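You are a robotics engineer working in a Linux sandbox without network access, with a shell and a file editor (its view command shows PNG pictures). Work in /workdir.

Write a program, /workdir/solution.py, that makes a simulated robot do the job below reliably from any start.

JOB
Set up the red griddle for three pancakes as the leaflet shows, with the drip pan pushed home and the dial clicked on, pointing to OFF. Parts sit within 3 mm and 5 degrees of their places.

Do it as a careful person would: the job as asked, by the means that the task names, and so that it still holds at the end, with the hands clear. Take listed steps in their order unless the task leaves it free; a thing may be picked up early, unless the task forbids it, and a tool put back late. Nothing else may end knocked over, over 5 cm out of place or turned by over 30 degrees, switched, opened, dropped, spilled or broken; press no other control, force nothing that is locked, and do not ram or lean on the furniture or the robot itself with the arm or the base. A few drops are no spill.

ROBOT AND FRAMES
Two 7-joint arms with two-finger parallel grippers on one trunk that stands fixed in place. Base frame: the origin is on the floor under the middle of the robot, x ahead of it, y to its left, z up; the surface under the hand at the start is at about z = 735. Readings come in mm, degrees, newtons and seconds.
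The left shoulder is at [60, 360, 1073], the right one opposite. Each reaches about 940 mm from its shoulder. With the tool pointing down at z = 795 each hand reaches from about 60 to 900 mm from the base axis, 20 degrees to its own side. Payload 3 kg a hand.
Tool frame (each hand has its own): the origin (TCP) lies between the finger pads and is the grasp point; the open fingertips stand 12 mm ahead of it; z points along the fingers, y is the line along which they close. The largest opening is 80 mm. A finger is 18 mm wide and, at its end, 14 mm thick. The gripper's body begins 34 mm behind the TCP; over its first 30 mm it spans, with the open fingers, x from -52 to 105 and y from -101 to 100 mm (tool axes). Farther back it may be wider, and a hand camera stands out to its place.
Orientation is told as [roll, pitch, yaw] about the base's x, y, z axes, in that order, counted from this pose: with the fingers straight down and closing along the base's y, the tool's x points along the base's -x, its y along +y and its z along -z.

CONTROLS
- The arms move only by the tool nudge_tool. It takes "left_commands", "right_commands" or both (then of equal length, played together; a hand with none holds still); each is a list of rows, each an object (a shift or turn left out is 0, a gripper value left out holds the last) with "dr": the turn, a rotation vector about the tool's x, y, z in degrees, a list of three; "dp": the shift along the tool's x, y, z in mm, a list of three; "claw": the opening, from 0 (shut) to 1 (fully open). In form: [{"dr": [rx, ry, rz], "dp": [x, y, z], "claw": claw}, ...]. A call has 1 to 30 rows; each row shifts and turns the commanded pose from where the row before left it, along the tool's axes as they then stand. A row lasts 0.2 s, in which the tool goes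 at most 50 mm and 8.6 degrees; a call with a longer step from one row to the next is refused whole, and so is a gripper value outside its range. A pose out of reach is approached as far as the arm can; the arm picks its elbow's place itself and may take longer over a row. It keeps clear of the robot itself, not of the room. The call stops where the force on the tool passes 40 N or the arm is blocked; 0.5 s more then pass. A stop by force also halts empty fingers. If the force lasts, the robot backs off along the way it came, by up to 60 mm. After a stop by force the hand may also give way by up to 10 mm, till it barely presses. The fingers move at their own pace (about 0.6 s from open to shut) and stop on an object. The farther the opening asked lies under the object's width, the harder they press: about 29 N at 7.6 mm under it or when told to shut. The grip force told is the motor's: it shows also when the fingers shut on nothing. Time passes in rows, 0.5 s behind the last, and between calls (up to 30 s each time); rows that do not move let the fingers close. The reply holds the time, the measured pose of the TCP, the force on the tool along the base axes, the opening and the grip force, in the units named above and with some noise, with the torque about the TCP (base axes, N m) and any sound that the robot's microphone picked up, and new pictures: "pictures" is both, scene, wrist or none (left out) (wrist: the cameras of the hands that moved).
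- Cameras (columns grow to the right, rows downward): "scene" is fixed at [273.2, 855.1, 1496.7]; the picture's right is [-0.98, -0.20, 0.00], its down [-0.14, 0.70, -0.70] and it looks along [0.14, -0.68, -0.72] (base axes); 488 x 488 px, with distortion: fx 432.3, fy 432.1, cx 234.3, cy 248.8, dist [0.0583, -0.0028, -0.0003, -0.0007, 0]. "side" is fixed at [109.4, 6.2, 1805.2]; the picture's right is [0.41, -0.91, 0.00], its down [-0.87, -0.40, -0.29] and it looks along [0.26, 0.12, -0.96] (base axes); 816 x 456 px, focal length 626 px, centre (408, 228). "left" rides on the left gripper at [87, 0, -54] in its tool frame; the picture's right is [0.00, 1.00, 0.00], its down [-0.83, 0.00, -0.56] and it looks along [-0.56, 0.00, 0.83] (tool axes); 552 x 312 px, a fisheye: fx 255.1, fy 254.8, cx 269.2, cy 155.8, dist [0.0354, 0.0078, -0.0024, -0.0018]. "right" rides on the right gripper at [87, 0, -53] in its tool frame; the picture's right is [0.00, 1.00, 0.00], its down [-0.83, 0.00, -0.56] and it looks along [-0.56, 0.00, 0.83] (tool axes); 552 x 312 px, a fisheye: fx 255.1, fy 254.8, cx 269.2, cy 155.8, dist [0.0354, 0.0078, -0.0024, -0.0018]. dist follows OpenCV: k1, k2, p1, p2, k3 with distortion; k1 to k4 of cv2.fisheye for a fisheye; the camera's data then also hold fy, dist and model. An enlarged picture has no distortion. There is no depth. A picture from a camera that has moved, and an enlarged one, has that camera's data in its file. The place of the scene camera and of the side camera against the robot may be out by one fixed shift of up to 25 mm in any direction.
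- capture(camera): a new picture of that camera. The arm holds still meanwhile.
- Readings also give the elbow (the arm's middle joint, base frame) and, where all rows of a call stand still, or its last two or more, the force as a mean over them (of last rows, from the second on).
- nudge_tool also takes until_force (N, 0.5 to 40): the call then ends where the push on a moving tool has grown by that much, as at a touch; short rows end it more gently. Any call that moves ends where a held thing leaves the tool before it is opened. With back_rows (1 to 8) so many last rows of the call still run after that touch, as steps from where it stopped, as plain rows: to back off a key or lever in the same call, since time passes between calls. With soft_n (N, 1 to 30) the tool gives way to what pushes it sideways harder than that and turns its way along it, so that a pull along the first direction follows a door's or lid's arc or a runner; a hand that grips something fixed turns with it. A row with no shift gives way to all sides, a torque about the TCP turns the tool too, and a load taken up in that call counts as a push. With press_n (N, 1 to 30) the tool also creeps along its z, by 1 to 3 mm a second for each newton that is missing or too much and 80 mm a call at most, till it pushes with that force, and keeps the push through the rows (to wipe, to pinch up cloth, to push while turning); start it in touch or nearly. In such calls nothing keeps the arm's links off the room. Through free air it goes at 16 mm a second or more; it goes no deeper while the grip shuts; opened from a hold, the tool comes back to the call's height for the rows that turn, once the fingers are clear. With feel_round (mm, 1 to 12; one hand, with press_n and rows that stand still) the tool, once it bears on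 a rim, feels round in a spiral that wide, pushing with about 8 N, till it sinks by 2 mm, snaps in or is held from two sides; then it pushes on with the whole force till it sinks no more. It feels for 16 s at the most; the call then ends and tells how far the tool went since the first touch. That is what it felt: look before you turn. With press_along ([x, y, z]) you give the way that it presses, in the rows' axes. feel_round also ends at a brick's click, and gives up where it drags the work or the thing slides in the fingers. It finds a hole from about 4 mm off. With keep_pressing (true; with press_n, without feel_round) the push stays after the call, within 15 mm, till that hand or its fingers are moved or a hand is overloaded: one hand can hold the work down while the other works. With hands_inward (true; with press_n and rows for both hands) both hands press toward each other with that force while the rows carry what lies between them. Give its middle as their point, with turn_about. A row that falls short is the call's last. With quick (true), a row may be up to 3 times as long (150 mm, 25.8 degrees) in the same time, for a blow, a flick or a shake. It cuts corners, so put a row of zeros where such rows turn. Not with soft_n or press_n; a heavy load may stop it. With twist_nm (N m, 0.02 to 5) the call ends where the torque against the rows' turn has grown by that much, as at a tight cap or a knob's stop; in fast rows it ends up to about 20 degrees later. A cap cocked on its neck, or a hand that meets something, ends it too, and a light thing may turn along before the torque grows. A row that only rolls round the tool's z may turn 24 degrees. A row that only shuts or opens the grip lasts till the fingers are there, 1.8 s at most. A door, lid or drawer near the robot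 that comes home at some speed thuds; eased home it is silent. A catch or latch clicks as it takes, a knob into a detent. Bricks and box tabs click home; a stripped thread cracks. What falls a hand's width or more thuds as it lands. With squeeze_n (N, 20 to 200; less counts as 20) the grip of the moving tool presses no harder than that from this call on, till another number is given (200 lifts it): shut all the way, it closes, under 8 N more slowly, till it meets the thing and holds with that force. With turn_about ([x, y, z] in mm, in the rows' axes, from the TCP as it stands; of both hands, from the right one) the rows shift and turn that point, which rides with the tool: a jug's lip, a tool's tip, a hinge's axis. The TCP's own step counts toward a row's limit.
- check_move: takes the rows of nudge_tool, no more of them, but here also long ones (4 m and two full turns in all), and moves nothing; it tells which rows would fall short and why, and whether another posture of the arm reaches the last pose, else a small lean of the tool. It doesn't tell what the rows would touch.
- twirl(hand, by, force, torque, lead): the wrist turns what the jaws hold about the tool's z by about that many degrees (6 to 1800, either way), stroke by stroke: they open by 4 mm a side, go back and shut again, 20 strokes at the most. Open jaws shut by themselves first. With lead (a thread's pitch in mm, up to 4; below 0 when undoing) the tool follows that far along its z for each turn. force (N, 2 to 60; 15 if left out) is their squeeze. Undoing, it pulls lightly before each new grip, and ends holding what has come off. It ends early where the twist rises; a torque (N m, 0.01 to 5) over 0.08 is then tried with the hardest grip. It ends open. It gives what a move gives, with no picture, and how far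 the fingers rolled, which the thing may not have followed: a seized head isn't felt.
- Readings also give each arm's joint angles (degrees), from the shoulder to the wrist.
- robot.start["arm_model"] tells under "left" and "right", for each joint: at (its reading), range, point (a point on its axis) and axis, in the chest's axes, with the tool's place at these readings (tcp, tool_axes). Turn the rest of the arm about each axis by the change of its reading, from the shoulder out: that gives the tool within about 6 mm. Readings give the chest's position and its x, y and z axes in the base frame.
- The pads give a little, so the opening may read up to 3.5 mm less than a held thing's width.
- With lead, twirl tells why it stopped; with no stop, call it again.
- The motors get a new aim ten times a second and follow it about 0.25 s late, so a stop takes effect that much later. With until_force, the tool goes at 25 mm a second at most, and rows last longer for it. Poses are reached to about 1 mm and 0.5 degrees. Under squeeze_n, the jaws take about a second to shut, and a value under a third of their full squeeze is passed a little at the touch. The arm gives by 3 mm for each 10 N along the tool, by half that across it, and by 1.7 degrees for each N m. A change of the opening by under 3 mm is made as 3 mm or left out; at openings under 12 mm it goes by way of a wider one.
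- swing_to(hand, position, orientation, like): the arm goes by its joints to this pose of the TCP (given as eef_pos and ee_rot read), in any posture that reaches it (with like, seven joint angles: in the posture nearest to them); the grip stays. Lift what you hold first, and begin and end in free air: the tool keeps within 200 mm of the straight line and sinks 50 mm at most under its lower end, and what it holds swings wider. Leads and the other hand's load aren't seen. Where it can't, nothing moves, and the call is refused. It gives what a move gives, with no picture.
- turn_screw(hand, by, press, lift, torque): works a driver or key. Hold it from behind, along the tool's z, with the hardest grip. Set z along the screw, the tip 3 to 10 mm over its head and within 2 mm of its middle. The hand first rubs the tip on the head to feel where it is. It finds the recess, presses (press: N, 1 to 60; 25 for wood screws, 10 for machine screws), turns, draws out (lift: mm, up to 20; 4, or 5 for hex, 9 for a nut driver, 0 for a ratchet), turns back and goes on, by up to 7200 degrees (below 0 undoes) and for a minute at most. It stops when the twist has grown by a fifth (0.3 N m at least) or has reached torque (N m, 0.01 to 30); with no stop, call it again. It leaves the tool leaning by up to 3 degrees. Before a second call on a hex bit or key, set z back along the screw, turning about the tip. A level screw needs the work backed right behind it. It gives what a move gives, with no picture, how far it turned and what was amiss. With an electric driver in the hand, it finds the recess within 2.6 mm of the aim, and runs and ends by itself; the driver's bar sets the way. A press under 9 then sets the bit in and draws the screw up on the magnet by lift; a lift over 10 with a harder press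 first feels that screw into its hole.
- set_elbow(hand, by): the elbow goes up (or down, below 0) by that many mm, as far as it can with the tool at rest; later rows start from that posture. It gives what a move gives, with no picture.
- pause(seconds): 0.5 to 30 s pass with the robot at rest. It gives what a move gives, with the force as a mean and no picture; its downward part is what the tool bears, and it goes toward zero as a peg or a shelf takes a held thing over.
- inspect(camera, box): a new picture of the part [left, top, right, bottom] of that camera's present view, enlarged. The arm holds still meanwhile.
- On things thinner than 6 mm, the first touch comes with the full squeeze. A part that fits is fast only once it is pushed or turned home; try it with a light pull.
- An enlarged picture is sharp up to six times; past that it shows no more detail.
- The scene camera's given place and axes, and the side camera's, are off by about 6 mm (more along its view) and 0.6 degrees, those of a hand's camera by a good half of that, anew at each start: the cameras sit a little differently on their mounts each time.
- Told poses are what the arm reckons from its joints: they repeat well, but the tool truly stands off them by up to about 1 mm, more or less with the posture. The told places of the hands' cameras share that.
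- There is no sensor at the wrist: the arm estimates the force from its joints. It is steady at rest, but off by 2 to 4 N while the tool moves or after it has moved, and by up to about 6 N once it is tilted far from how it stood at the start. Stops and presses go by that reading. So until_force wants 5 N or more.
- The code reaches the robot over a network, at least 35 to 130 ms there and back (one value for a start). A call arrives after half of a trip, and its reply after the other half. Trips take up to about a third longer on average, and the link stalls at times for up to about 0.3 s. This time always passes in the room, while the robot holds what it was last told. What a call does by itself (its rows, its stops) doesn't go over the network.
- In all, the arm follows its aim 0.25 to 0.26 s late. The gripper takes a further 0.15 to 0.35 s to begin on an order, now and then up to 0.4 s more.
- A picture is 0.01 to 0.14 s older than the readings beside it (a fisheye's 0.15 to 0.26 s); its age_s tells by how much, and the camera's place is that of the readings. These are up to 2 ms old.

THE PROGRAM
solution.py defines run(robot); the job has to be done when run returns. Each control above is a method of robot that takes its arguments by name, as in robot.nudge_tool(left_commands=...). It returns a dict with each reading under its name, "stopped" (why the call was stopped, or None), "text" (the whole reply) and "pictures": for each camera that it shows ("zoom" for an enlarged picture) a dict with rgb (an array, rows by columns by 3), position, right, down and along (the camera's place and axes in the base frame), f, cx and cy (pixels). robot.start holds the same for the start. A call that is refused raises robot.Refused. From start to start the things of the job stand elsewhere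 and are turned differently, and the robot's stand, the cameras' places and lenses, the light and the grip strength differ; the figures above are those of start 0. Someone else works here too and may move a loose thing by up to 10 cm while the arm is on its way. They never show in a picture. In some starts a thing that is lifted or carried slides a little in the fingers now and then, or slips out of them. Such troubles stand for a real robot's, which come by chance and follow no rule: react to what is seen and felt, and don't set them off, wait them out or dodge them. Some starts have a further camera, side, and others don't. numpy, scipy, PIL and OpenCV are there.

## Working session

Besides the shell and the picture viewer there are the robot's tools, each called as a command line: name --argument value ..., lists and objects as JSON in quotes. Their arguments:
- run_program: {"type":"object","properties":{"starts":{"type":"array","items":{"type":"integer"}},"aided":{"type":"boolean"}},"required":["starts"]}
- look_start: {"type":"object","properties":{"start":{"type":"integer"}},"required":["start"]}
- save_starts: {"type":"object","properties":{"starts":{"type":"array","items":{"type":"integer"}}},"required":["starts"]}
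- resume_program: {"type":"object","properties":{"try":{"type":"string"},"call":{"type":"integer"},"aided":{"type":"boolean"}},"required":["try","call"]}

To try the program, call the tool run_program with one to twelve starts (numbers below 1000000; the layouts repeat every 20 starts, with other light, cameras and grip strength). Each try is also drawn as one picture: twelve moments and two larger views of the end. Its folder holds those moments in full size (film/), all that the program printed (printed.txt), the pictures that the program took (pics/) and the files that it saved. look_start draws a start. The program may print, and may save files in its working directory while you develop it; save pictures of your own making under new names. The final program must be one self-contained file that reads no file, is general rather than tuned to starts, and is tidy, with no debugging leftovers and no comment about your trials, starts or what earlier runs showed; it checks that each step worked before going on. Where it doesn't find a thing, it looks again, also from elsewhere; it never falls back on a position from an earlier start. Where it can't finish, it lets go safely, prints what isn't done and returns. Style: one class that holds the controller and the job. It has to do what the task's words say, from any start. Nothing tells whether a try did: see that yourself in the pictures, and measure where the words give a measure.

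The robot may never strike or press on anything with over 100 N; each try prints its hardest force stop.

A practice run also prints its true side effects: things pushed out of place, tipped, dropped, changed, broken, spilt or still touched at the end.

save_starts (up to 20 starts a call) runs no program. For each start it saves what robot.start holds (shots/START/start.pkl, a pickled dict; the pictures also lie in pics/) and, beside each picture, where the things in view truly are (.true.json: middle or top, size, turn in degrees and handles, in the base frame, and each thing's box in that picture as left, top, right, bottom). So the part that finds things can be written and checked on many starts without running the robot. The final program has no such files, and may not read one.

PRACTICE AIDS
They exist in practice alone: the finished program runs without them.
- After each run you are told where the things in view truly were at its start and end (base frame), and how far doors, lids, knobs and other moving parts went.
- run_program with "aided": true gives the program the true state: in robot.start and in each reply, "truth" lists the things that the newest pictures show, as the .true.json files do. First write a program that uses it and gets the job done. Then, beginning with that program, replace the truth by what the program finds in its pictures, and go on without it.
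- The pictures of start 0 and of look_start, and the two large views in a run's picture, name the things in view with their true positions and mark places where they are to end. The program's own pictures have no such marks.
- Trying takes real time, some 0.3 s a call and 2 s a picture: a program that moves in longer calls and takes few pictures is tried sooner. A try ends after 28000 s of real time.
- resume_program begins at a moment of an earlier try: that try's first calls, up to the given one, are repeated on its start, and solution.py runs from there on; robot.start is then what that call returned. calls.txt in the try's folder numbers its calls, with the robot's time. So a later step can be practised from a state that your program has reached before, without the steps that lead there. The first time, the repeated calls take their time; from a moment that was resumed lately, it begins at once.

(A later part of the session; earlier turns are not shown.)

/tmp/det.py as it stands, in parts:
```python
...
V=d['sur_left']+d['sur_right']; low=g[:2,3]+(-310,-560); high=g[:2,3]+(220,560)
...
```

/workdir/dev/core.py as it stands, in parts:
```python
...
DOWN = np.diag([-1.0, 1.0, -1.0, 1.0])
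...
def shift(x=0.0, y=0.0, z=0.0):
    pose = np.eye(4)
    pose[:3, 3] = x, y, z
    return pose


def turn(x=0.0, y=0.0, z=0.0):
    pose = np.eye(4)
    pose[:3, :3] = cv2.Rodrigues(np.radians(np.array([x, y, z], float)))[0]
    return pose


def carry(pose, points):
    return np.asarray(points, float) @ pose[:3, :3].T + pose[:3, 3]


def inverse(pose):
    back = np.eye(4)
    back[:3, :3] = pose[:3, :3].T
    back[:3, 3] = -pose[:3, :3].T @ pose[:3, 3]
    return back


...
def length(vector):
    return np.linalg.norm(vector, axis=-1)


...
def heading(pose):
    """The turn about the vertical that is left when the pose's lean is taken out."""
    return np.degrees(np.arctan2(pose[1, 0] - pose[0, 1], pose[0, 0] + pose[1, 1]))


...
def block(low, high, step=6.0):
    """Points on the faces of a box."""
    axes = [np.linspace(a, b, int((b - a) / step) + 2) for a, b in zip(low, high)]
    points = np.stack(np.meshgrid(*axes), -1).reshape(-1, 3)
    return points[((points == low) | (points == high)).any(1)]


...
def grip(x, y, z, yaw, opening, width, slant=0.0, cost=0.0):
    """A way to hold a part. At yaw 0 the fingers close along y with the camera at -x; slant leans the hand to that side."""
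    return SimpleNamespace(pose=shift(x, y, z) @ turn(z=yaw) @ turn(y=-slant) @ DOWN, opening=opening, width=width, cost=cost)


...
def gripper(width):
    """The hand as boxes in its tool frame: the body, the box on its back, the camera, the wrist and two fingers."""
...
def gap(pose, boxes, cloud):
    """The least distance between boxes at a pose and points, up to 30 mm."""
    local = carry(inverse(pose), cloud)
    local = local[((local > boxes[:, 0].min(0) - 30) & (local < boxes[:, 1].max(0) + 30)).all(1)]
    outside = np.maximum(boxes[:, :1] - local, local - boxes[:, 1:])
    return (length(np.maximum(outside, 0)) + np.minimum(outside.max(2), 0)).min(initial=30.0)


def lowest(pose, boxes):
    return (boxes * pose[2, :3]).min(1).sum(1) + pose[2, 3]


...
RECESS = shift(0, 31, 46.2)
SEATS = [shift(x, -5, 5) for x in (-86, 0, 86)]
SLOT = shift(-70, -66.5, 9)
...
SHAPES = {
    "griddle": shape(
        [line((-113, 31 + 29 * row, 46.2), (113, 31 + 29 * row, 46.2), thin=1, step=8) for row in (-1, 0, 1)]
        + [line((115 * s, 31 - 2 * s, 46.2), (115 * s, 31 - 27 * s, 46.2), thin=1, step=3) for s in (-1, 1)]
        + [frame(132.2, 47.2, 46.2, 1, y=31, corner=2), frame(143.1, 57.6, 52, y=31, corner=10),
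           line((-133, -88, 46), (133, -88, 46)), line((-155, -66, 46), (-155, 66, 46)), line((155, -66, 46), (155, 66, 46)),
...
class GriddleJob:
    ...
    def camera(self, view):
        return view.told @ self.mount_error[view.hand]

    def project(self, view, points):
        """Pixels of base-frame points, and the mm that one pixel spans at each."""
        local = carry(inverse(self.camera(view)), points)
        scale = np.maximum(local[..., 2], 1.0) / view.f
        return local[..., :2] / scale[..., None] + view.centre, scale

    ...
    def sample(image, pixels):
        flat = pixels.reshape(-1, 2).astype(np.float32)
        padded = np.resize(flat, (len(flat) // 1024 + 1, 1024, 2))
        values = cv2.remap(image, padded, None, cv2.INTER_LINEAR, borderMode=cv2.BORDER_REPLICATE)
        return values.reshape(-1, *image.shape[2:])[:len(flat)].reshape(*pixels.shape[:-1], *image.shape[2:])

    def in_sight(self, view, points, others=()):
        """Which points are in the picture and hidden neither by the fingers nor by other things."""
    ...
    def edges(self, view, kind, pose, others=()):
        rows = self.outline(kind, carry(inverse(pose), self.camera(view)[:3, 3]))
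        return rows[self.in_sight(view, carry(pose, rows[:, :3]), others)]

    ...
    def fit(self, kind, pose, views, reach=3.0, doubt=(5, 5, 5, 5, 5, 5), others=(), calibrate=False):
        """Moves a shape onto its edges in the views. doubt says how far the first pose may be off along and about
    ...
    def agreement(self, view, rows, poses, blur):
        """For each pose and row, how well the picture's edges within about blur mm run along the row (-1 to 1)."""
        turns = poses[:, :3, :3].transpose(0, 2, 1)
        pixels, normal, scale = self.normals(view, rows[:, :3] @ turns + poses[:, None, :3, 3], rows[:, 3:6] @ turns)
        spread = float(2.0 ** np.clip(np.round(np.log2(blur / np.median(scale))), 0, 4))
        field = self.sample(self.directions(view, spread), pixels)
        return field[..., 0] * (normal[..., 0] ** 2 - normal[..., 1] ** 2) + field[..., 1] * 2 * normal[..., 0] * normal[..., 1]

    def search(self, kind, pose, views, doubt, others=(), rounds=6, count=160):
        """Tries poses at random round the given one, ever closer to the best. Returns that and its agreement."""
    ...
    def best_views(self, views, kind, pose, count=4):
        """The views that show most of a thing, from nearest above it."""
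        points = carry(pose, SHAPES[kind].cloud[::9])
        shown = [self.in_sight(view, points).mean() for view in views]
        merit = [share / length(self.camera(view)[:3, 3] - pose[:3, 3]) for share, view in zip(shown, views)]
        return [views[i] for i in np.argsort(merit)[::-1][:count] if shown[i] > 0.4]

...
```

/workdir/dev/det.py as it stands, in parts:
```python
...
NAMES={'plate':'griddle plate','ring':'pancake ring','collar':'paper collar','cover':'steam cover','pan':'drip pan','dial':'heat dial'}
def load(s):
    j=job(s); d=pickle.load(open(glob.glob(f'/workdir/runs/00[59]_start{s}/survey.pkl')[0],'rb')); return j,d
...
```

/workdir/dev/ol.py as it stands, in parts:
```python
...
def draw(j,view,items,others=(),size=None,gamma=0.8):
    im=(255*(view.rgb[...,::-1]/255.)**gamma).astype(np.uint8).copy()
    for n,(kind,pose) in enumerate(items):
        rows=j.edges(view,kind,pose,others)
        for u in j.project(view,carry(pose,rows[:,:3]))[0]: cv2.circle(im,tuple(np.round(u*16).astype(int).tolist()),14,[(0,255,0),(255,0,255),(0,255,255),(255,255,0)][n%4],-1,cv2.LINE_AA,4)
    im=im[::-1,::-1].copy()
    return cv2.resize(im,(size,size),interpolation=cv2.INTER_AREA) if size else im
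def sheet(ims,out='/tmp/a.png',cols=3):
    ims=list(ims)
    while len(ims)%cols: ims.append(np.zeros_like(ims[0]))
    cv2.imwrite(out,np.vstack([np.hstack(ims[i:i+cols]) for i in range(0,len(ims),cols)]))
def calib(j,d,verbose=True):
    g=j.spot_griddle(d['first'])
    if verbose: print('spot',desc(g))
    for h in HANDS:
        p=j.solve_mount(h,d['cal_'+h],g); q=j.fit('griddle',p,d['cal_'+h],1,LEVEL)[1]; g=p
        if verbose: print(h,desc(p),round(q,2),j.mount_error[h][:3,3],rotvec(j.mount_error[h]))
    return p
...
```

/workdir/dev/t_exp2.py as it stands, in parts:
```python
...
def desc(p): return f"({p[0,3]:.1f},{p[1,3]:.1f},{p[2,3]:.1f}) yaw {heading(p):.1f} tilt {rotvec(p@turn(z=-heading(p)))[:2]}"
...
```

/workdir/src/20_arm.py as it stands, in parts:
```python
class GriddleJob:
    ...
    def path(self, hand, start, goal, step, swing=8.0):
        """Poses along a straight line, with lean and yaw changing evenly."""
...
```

```bash
cd /workdir && cat > /tmp/c.py <<'EOF'
import sys; sys.path.insert(0,'/workdir/dev')
from det import *
for s in map(int,sys.argv[1:]):
    j,d=load(s); g=calib(j,d,False); V=d['sur_left']+d['sur_right']; o=[]
    for kind in ('ring','collar'):
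        for t in d['seen']:
            if t['name']==NAMES[kind]:
                p=shift(*t['centre'])@shift(z=-t['size'][2]/2); vs=j.best_views(V,kind,p); db=(2,2,2,6,6,1)
                q,sc=j.search(kind,p,vs,db); q,sh=j.fit(kind,q,vs,2,db); C=[]
                for v in vs:
                    eye=carry(inverse(q),j.camera(v)[:3,3]); a=eye[:2]/length(eye[:2]); h=t['size'][2]
                    pts=carry(q,[(*(sg*29*np.array([a[0]*np.cos(b)-a[1]*np.sin(b),a[0]*np.sin(b)+a[1]*np.cos(b)])),z) for sg in (1,-1) for b in (-.5,0,.5) for z in (h*.4,h*.6)])
                    pts=pts[j.in_sight(v,pts)]
                    if len(pts): C+=list(j.sample(v.rgb,j.project(v,pts)[0]).astype(float))
                C=np.array(C); o.append(f"{kind[0]}{np.median(C[:,2]/C[:,0]):.2f}/{np.median(C[:,0]):.0f}")
    print(s,' '.join(o))
EOF
(python3 /tmp/c.py 0 2 24 26 28 30 > /tmp/d1.txt 2>&1 & python3 /tmp/c.py 1 3 25 27 29 33 > /tmp/d2.txt 2>&1; wait); cat /tmp/d1.txt /tmp/d2.txt
```

```text
0 r0.46/80 r0.91/112 r0.91/124 c0.36/70 c0.45/80 c0.40/93
2 r0.85/124 r0.83/115 r0.84/126 c0.45/94 c0.45/94 c0.44/103
24 r0.86/130 r0.47/96 r0.85/132 c0.44/102 c0.44/97 c0.44/102
26 r0.66/86 r0.94/113 r0.93/113 c0.44/82 c0.44/86 c0.40/94
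28 r0.61/83 r0.91/104 r0.92/115 c0.47/100 c0.45/86 c0.44/92
30 r0.95/100 r0.98/98 r0.98/92 c0.49/74 c0.49/83 c0.49/107
1 r0.46/74 r0.97/91 r0.97/97 c0.42/84 c0.44/82 c0.38/90
3 r0.67/88 r0.96/104 r0.97/121 c0.44/95 c0.51/90 c0.50/97
25 r0.45/71 r0.89/95 r0.89/102 c0.48/67 c0.46/71 c0.47/77
27 r0.91/124 r0.93/133 r0.92/134 c0.50/86 c0.51/80 c0.48/91
29 r0.44/81 r0.86/112 r0.85/115 c0.43/72 c0.44/73 c0.40/92
33 r0.57/87 r0.83/114 r0.85/127 c0.38/74 c0.38/84 c0.37/86
```

```bash
cd /workdir && cat > /tmp/c.py <<'EOF'
import sys; sys.path.insert(0,'/workdir/dev')
from det import *
ims=[]
for s in map(int,sys.argv[1:]):
    j,d=load(s); g=calib(j,d,False); V=[d['first']]+d['sur_left']+d['sur_right']; t0=time.time()
    P=np.array([g@shift(x,y)@turn(z=a) for x in range(-200,201,10) for y in range(100,260,5) for a in range(-20,21,2)])
    rows=SHAPES['leaflet'].edges[::2]; tot=np.zeros(len(P))
    for v in V:
        pts=rows[:,:3]@P[:,:3,:3].transpose(0,2,1)+P[:,None,:3,3]; u=j.project(v,pts)[0]; ins=((u>3)&(u<548)).all(-1)
        if ins.any(): tot+=(j.agreement(v,rows,P,4.)*ins).sum(1)
    p=P[tot.argmax()]; q,sh=j.fit('leaflet',p,V,5,(5,5,.3,.02,.02,2)); r=inverse(g)@q@shift(y=96)
    tl=[t for t in d['seen'] if t['name']=='leaflet']
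    print(s,desc(r),round(sh,2),round(tot.max(),1),round(time.time()-t0,1),[(carry(inverse(g),t['centre']).round(),t['yaw']-heading(g)) for t in tl][:1])
    ims.append(draw(j,V[0],[('leaflet',q)],size=330))
sheet(ims,f'/tmp/a{sys.argv[1]}.png',cols=3)
EOF
(python3 /tmp/c.py 0 2 24 26 28 30 > /tmp/d1.txt 2>&1 & python3 /tmp/c.py 1 3 25 27 29 33 > /tmp/d2.txt 2>&1; wait); cat /tmp/d1.txt /tmp/d2.txt
```

```text
0 (-6.9,249.9,0.0) yaw -4.1 lean 0.0 0.96 122.1 3.3 [(array([ -7., 249., 133.]), np.float64(-4.4210781317296295))]
2 (-34.8,285.9,0.0) yaw -3.1 lean 0.0 0.89 117.6 3.2 [(array([-33., 287., 133.]), np.float64(-2.903876136558793))]
24 (-57.6,263.2,0.0) yaw 0.9 lean 0.0 0.94 124.8 3.1 [(array([-57., 262., 133.]), np.float64(1.2359848135939302))]
26 (-65.3,255.4,0.0) yaw 0.5 lean 0.0 0.96 126.0 3.1 [(array([-65., 255., 133.]), np.float64(0.6229842384023385))]
28 (60.4,265.4,0.0) yaw -12.6 lean 0.0 0.6 109.6 3.1 [(array([ 57., 268., 133.]), np.float64(-13.60714258209535))]
30 (-157.5,248.9,0.0) yaw 4.2 lean 0.0 0.95 124.7 3.1 [(array([-159.,  249.,  133.]), np.float64(3.8523061461492176))]
1 (-45.6,276.7,-0.0) yaw -3.9 lean 0.0 0.81 116.3 3.3 [(array([-47., 276., 133.]), np.float64(-3.7308366631003196))]
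3 (-122.8,230.6,-0.0) yaw 3.6 lean 0.0 0.94 130.5 3.2 [(array([-123.,  235.,  133.]), np.float64(3.1273038942515257))]
25 (-42.1,257.3,0.0) yaw -3.3 lean 0.0 0.95 121.6 3.1 [(array([-40., 257., 133.]), np.float64(-3.569392735527572))]
27 (-61.1,235.4,-0.0) yaw 4.2 lean 0.0 0.78 123.9 3.1 [(array([-62., 235., 133.]), np.float64(3.6442510075895314))]
29 (-95.6,242.3,0.0) yaw 8.5 lean 0.0 0.68 123.9 3.1 [(array([-89., 243., 133.]), np.float64(8.740075194770554))]
33 (-33.1,250.8,-0.0) yaw 0.4 lean 0.0 0.88 122.4 3.1 [(array([-33., 251., 133.]), np.float64(0.7930763757429276))]
```

View /tmp/a0.png

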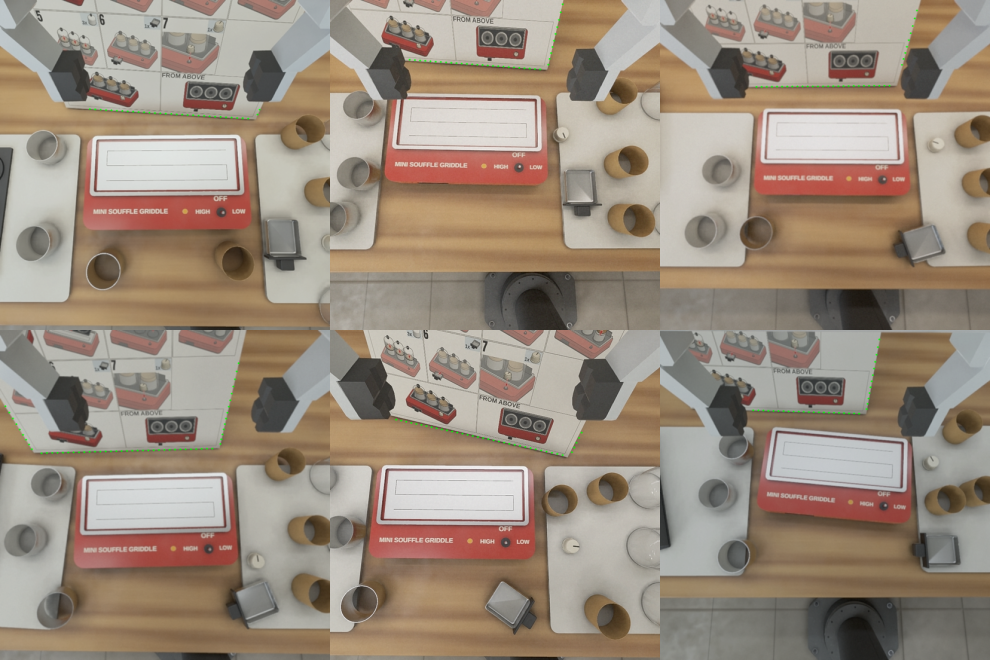

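```bash
cd /workdir && grep -n "heard" runs/006_start0/log.txt | cut -c1-260 | head; tail -32 runs/006_start0/log.txt | cut -c1-220; python3 -c "
import pickle
d=pickle.load(open('shots/0/start.pkl','rb')); print(d.keys())"
```

```text
49:collar0 shut right (362.5,51.8,785.1) yaw 0.2 tilt [-0.1 -0. ] w 41.3 g 16.2 F [1.4 1.  1.5] M [-0.3, 0.16, -0.07] stop None ['heard: crack']
60:collar1 shut right (486.3,-132.8,793.8) yaw -1.6 tilt [-0.1 -0.3] w 30.4 g 24.1 F [-1.9  0.9  1.6] M [-0.18, -0.15, 0.05] stop None ['heard: crack']
171:dial set right (451.6,78.1,800.7) yaw 1.6 tilt [ -0.2 -13. ] w 28.5 g 28.7 F [-1.   8.4 25.5] M [0.14, 0.0, 0.07] stop None ['heard: snap']
193:heard: snap
(-0.9,0.4,12.5) yaw 0.3 tilt [ 0.2 -0. ]
dial set right (451.8,77.9,807.7) yaw 1.3 tilt [ -0.1 -12.8] w 28.5 g 29.0 F [1.5 7.3 1.7] M [-0.08, -0.12, 0.02] stop None []
(-1.7,0.4,9.5) yaw -0.2 tilt [0.  0.5]
dial set right (451.6,77.9,802.7) yaw 1.7 tilt [ -0.  -12.9] w 28.5 g 28.9 F [ 4.9 11.   0.5] M [0.02, 0.07, -0.02] stop None []
(-1.7,0.3,4.5) yaw 0.2 tilt [0.1 0.5]
dial set right (451.5,78.1,801.7) yaw 1.5 tilt [ -0.5 -13. ] w 28.5 g 29.2 F [ 3.2 10.1  8. ] M [0.08, -0.08, 0.05] stop None []
(-1.7,0.2,3.5) yaw 0.0 tilt [ 0.2 -0. ]
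dial set right (451.6,78.1,800.7) yaw 1.6 tilt [ -0.2 -13. ] w 28.5 g 28.7 F [-1.   8.4 25.5] M [0.14, 0.0, 0.07] stop None ['heard: snap']
(-1.8,0.3,2.5) yaw 0.2 tilt [0.2 0.3]
t: 351.6
left_eef_pos: [439.1, 519.4, 1115.3]
left_ee_rot: [0.0, 0.0, -0.1]
left_contact_force: [1.5, 2.1, 1.5]
left_moment: [-0.11, 0.13, 0.08]
left_grip_width: 70.1
left_grip_force: 0.0
left_joint angles: [-58.0, -30.2, 30.8, 137.7, 15.9, 69.7, -36.6]
left_elbow: [44.0, 254.9, 1382.0]
right_eef_pos: [451.6, 78.1, 800.7]
right_ee_rot: [-0.6, -13.0, 1.7]
right_contact_force: [-1.0, 8.4, 25.5]
right_moment: [0.14, 0.0, 0.07]
right_grip_width: 28.5
right_grip_force: 28.7
right_joint angles: [-91.7, -38.3, 144.4, 122.6, 28.9, 20.5, 31.9]
right_elbow: [115.1, -112.9, 1278.9]
right joints allow a turn about the tool's z of: [110.0, -260.0]
chest position: [-0.5, 0.2, 1072.9]
chest axes: [[1.0, 0.0, 0.0005], [0.0, 1.0, -0.0001], [-0.0005, 0.0001, 1.0]]
heard: snap
dial open right (451.6,78.1,800.8) yaw 1.6 tilt [ -0.2 -13. ] w 40.6 g 0.2 F [ 0.1 -0.4 -2. ] M [0.09, -0.03, 0.06] stop None []
dial after (-1.3,1.3,2.1) yaw 0.1 tilt [-0.  -0.3] 0.91 {'name': 'heat dial', 'centre': [452.0, 78.0, 792.0], 'size': [32.0, 32.0, 18.0], 'yaw': -89.0, 'tilt': 0, 'foot_top_z': [783.0, 802.0]} (448.8,76.1,780.7) yaw -89.
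dict_keys(['stopped', 'text', 't', 'left_eef_pos', 'left_ee_rot', 'left_contact_force', 'left_moment', 'left_grip_width', 'left_grip_force', 'left_joint angles', 'left_elbow', 'right_eef_pos', 'right_ee_rot', 'right_contact_force', 'right_moment', 'right_grip_width', 'right_grip_force', 'right_joint angles', 'right_elbow', 'chest position', 'chest axes', 'pictures', 'arm_model'])
```

```bash
cd /workdir && cat > /tmp/b.py <<'EOF'
import sys; sys.path.insert(0,'/workdir/dev')
from ol import *
placed=[('griddle',np.eye(4)),('plate',RECESS)]+[('cover',RECESS@s) for s in SEATS]
cov=np.vstack([carry(p,SHAPES[k].cloud) for k,p in placed[1:]]); gr=SHAPES['griddle'].cloud
leaf=carry(shift(0,130,0),SHAPES['leaflet'].cloud)
B=gripper(0)
arm=np.vstack([gripper(44),[[(-60,-60,-330),(60,60,-200)]]]); B2=np.vstack([B,[[(-60,-60,-330),(60,60,-200)]]])
for slant in (0,10,20):
  g=grip(0,-37.5,16.5,90,44,26,slant)
  hc=np.vstack([block(a,b,12) for a,b in arm]); ins=np.vstack([carry(SLOT@shift(0,y,z)@g.pose,hc) for y,z in ((0,0),(-40,0),(-80,0),(-45,70),(-10,50))])
  for name,spots in (('right',[(x,y,46) for x in (60,70) for y in (-76,-60,-44)]),('left',[(-148,y,46) for y in (-50,-20,10,40,60)])):
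    R=[]
    for sp in spots:
      for yaw in range(0,360,15):
        for az in range(0,360,30):
          for ln in (0,15,30,45):
            if ln==0 and az: continue
            t=shift(*sp)@turn(z=az)@turn(y=ln)@turn(z=yaw-az)@DOWN@shift(z=-12)
            t=shift(z=46-lowest(t,B[-2:]).min())@t
            a=gap(t,B2,cov)
            if a<8: continue
            b=gap(t,B[:5],gr); 
            if b<8: continue
            c=gap(t,B2,ins); d=gap(t,B2,leaf)
            R.append((min(a+8,b+10,c,d+8),a,b,c,d,sp,yaw,az,ln))
    R.sort(key=lambda r:(-round(r[0]),r[-1]))
    print(slant,name)
    for r in R[:6]: print('   ',np.round(r[:5]),r[5:])
EOF
python3 /tmp/b.py
```

```text
0 right
    [23. 30. 13. 24. 30.] ((70, -76, 46), 225, 330, 45)
    [20. 18. 10. 29. 30.] ((70, -76, 46), 210, 330, 45)
    [17. 11. 14. 17. 30.] ((70, -60, 46), 225, 330, 30)
    [16. 27. 13. 16. 30.] ((60, -76, 46), 225, 330, 45)
    [15.  9. 24. 15. 30.] ((70, -76, 46), 210, 330, 30)
    [11. 22. 24. 11. 30.] ((70, -76, 46), 225, 330, 30)
0 left
    [22. 14. 30. 30. 30.] ((-148, 10, 46), 300, 180, 45)
    [22. 14. 30. 25. 30.] ((-148, 40, 46), 135, 180, 45)
    [22. 14. 30. 30. 30.] ((-148, 40, 46), 315, 180, 45)
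    [22. 14. 30. 30. 17.] ((-148, 60, 46), 45, 180, 45)
    [22. 14. 30. 30. 30.] ((-148, 60, 46), 60, 180, 45)
    [22. 14. 30. 30. 17.] ((-148, 60, 46), 225, 180, 45)
10 right
    [23. 30. 13. 29. 30.] ((70, -76, 46), 225, 330, 45)
    [20. 27. 13. 20. 30.] ((60, -76, 46), 225, 330, 45)
    [20. 18. 10. 30. 30.] ((70, -76, 46), 210, 330, 45)
    [17. 22. 24. 17. 30.] ((70, -76, 46), 225, 330, 30)
    [17. 11. 14. 17. 30.] ((70, -60, 46), 225, 330, 30)
    [15.  9. 24. 15. 30.] ((70, -76, 46), 210, 330, 30)
10 left
    [22. 14. 30. 22. 30.] ((-148, -20, 46), 315, 180, 45)
    [22. 14. 30. 30. 30.] ((-148, 10, 46), 300, 180, 45)
    [22. 14. 30. 30. 30.] ((-148, 40, 46), 135, 180, 45)
    [22. 14. 30. 30. 30.] ((-148, 40, 46), 315, 180, 45)
    [22. 14. 30. 30. 17.] ((-148, 60, 46), 45, 180, 45)
    [22. 14. 30. 30. 30.] ((-148, 60, 46), 60, 180, 45)
20 right
    [23. 30. 13. 30. 30.] ((70, -76, 46), 225, 330, 45)
    [22. 27. 13. 22. 30.] ((60, -76, 46), 225, 330, 45)
    [20. 18. 10. 30. 30.] ((70, -76, 46), 210, 330, 45)
    [18. 10. 10. 19. 30.] ((70, -76, 46), 75, 0, 30)
    [18. 11. 14. 18. 30.] ((70, -60, 46), 225, 330, 30)
    [17. 22. 24. 17. 30.] ((70, -76, 46), 225, 330, 30)
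20 left
    [22. 14. 30. 30. 30.] ((-148, -20, 46), 300, 180, 45)
    [22. 14. 30. 29. 30.] ((-148, -20, 46), 315, 180, 45)
    [22. 14. 30. 25. 30.] ((-148, 10, 46), 45, 180, 45)
    [22. 14. 30. 30. 30.] ((-148, 10, 46), 60, 180, 45)
    [22. 14. 30. 25. 30.] ((-148, 10, 46), 225, 180, 45)
    [22. 14. 30. 30. 30.] ((-148, 10, 46), 240, 180, 45)
```

```bash
cd /workdir && ls -la src dev && tail -12 src/20_arm.py && cat src/45_survey.py
```

```text
dev:
total 100
drwxr-xr-x 2 agent agent  4096 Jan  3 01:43 .
drwxr-xr-x 8 agent agent  4096 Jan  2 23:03 ..
-rw-r--r-- 1 agent agent  3062 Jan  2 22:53 ba.py
-rw-r--r-- 1 agent agent  3479 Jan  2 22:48 base.py
-rw-r--r-- 1 agent agent   222 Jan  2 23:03 build.py
-rw-r--r-- 1 agent agent 37410 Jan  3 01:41 core.py
-rw-r--r-- 1 agent agent  1570 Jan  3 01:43 det.py
-rw-r--r-- 1 agent agent   248 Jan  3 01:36 lay.py
-rw-r--r-- 1 agent agent  3324 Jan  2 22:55 meas.py
-rw-r--r-- 1 agent agent   723 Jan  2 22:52 mont.py
-rw-r--r-- 1 agent agent  3950 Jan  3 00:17 ol.py
-rw-r--r-- 1 agent agent  6093 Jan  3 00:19 t_exp.py
-rw-r--r-- 1 agent agent  6885 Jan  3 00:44 t_exp2.py
-rw-r--r-- 1 agent agent  1005 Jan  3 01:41 t_survey.py

src:
total 60
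drwxr-xr-x 2 agent agent  4096 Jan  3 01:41 .
drwxr-xr-x 8 agent agent  4096 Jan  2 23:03 ..
-rw-r--r-- 1 agent agent  7616 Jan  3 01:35 00_head.py
-rw-r--r-- 1 agent agent  4731 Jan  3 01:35 10_shapes.py
-rw-r--r-- 1 agent agent  4614 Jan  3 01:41 20_arm.py
-rw-r--r-- 1 agent agent 12418 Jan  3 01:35 30_camera.py
-rw-r--r-- 1 agent agent  6821 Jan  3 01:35 40_find.py
-rw-r--r-- 1 agent agent  1210 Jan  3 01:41 45_survey.py
        self.nudge(hand, rows, **options)
        distance, angle = self.miss(hand, goals[-1])
        return not self.stopped and distance < 8 and angle < 3

    def park(self, hand):
        """Takes the empty hand up and out of the other's way, and puts its elbow back up."""
        home = shift(400, 620 * SIDE[hand], TABLE + 380) @ DOWN
        if self.miss(hand, home)[0] > 20:
            self.move(hand, raised(self.tool(hand), TABLE + 280), home)
        if abs(self.reading[hand + "_joint angles"][2]) > 90:
            self.call("swing_to", hand=hand, position=home[:3, 3].tolist(), orientation=[0, 0, 0],
                      like=self.robot.start[hand + "_joint angles"])

    def glance(self, hand, pose, target=None, size=None):
        self.move(hand, pose, rest=2)
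        return self.picture(hand, target, size)

    def views_round(self, hand, target, distance, size, count):
        """Pictures of a point from easy poses that differ as much as they can."""
        poses = [self.viewpoint(hand, target, distance, yaw, slant) for yaw in range(-105, 106, 15) for slant in (10, 25, 40)]
        ease = np.array([-200 * self.strain(hand, pose) for pose in poses])
        chosen = [poses[np.argmax(ease - [abs(heading(pose @ DOWN)) / 10 for pose in poses])]]
        while len(chosen) < count:
            apart = [min(length(rotvec(inverse(pose) @ other)) for other in chosen) for pose in poses]
            chosen.append(poses[np.argmax(ease + np.minimum(apart, 70))])
        chosen.sort(key=lambda pose: self.wrist_yaw(hand, pose))
        return [self.glance(hand, pose, target, size) for pose in chosen]

    def sweep(self, hand, griddle, spots, yaw=0.0):
        """Pictures from above of spots that are given in the griddle's frame."""
        return [self.glance(hand, self.viewpoint(hand, carry(griddle, (x, y, 46)), 350, yaw, 14 if y > 0 else 4)) for x, y in spots]
```

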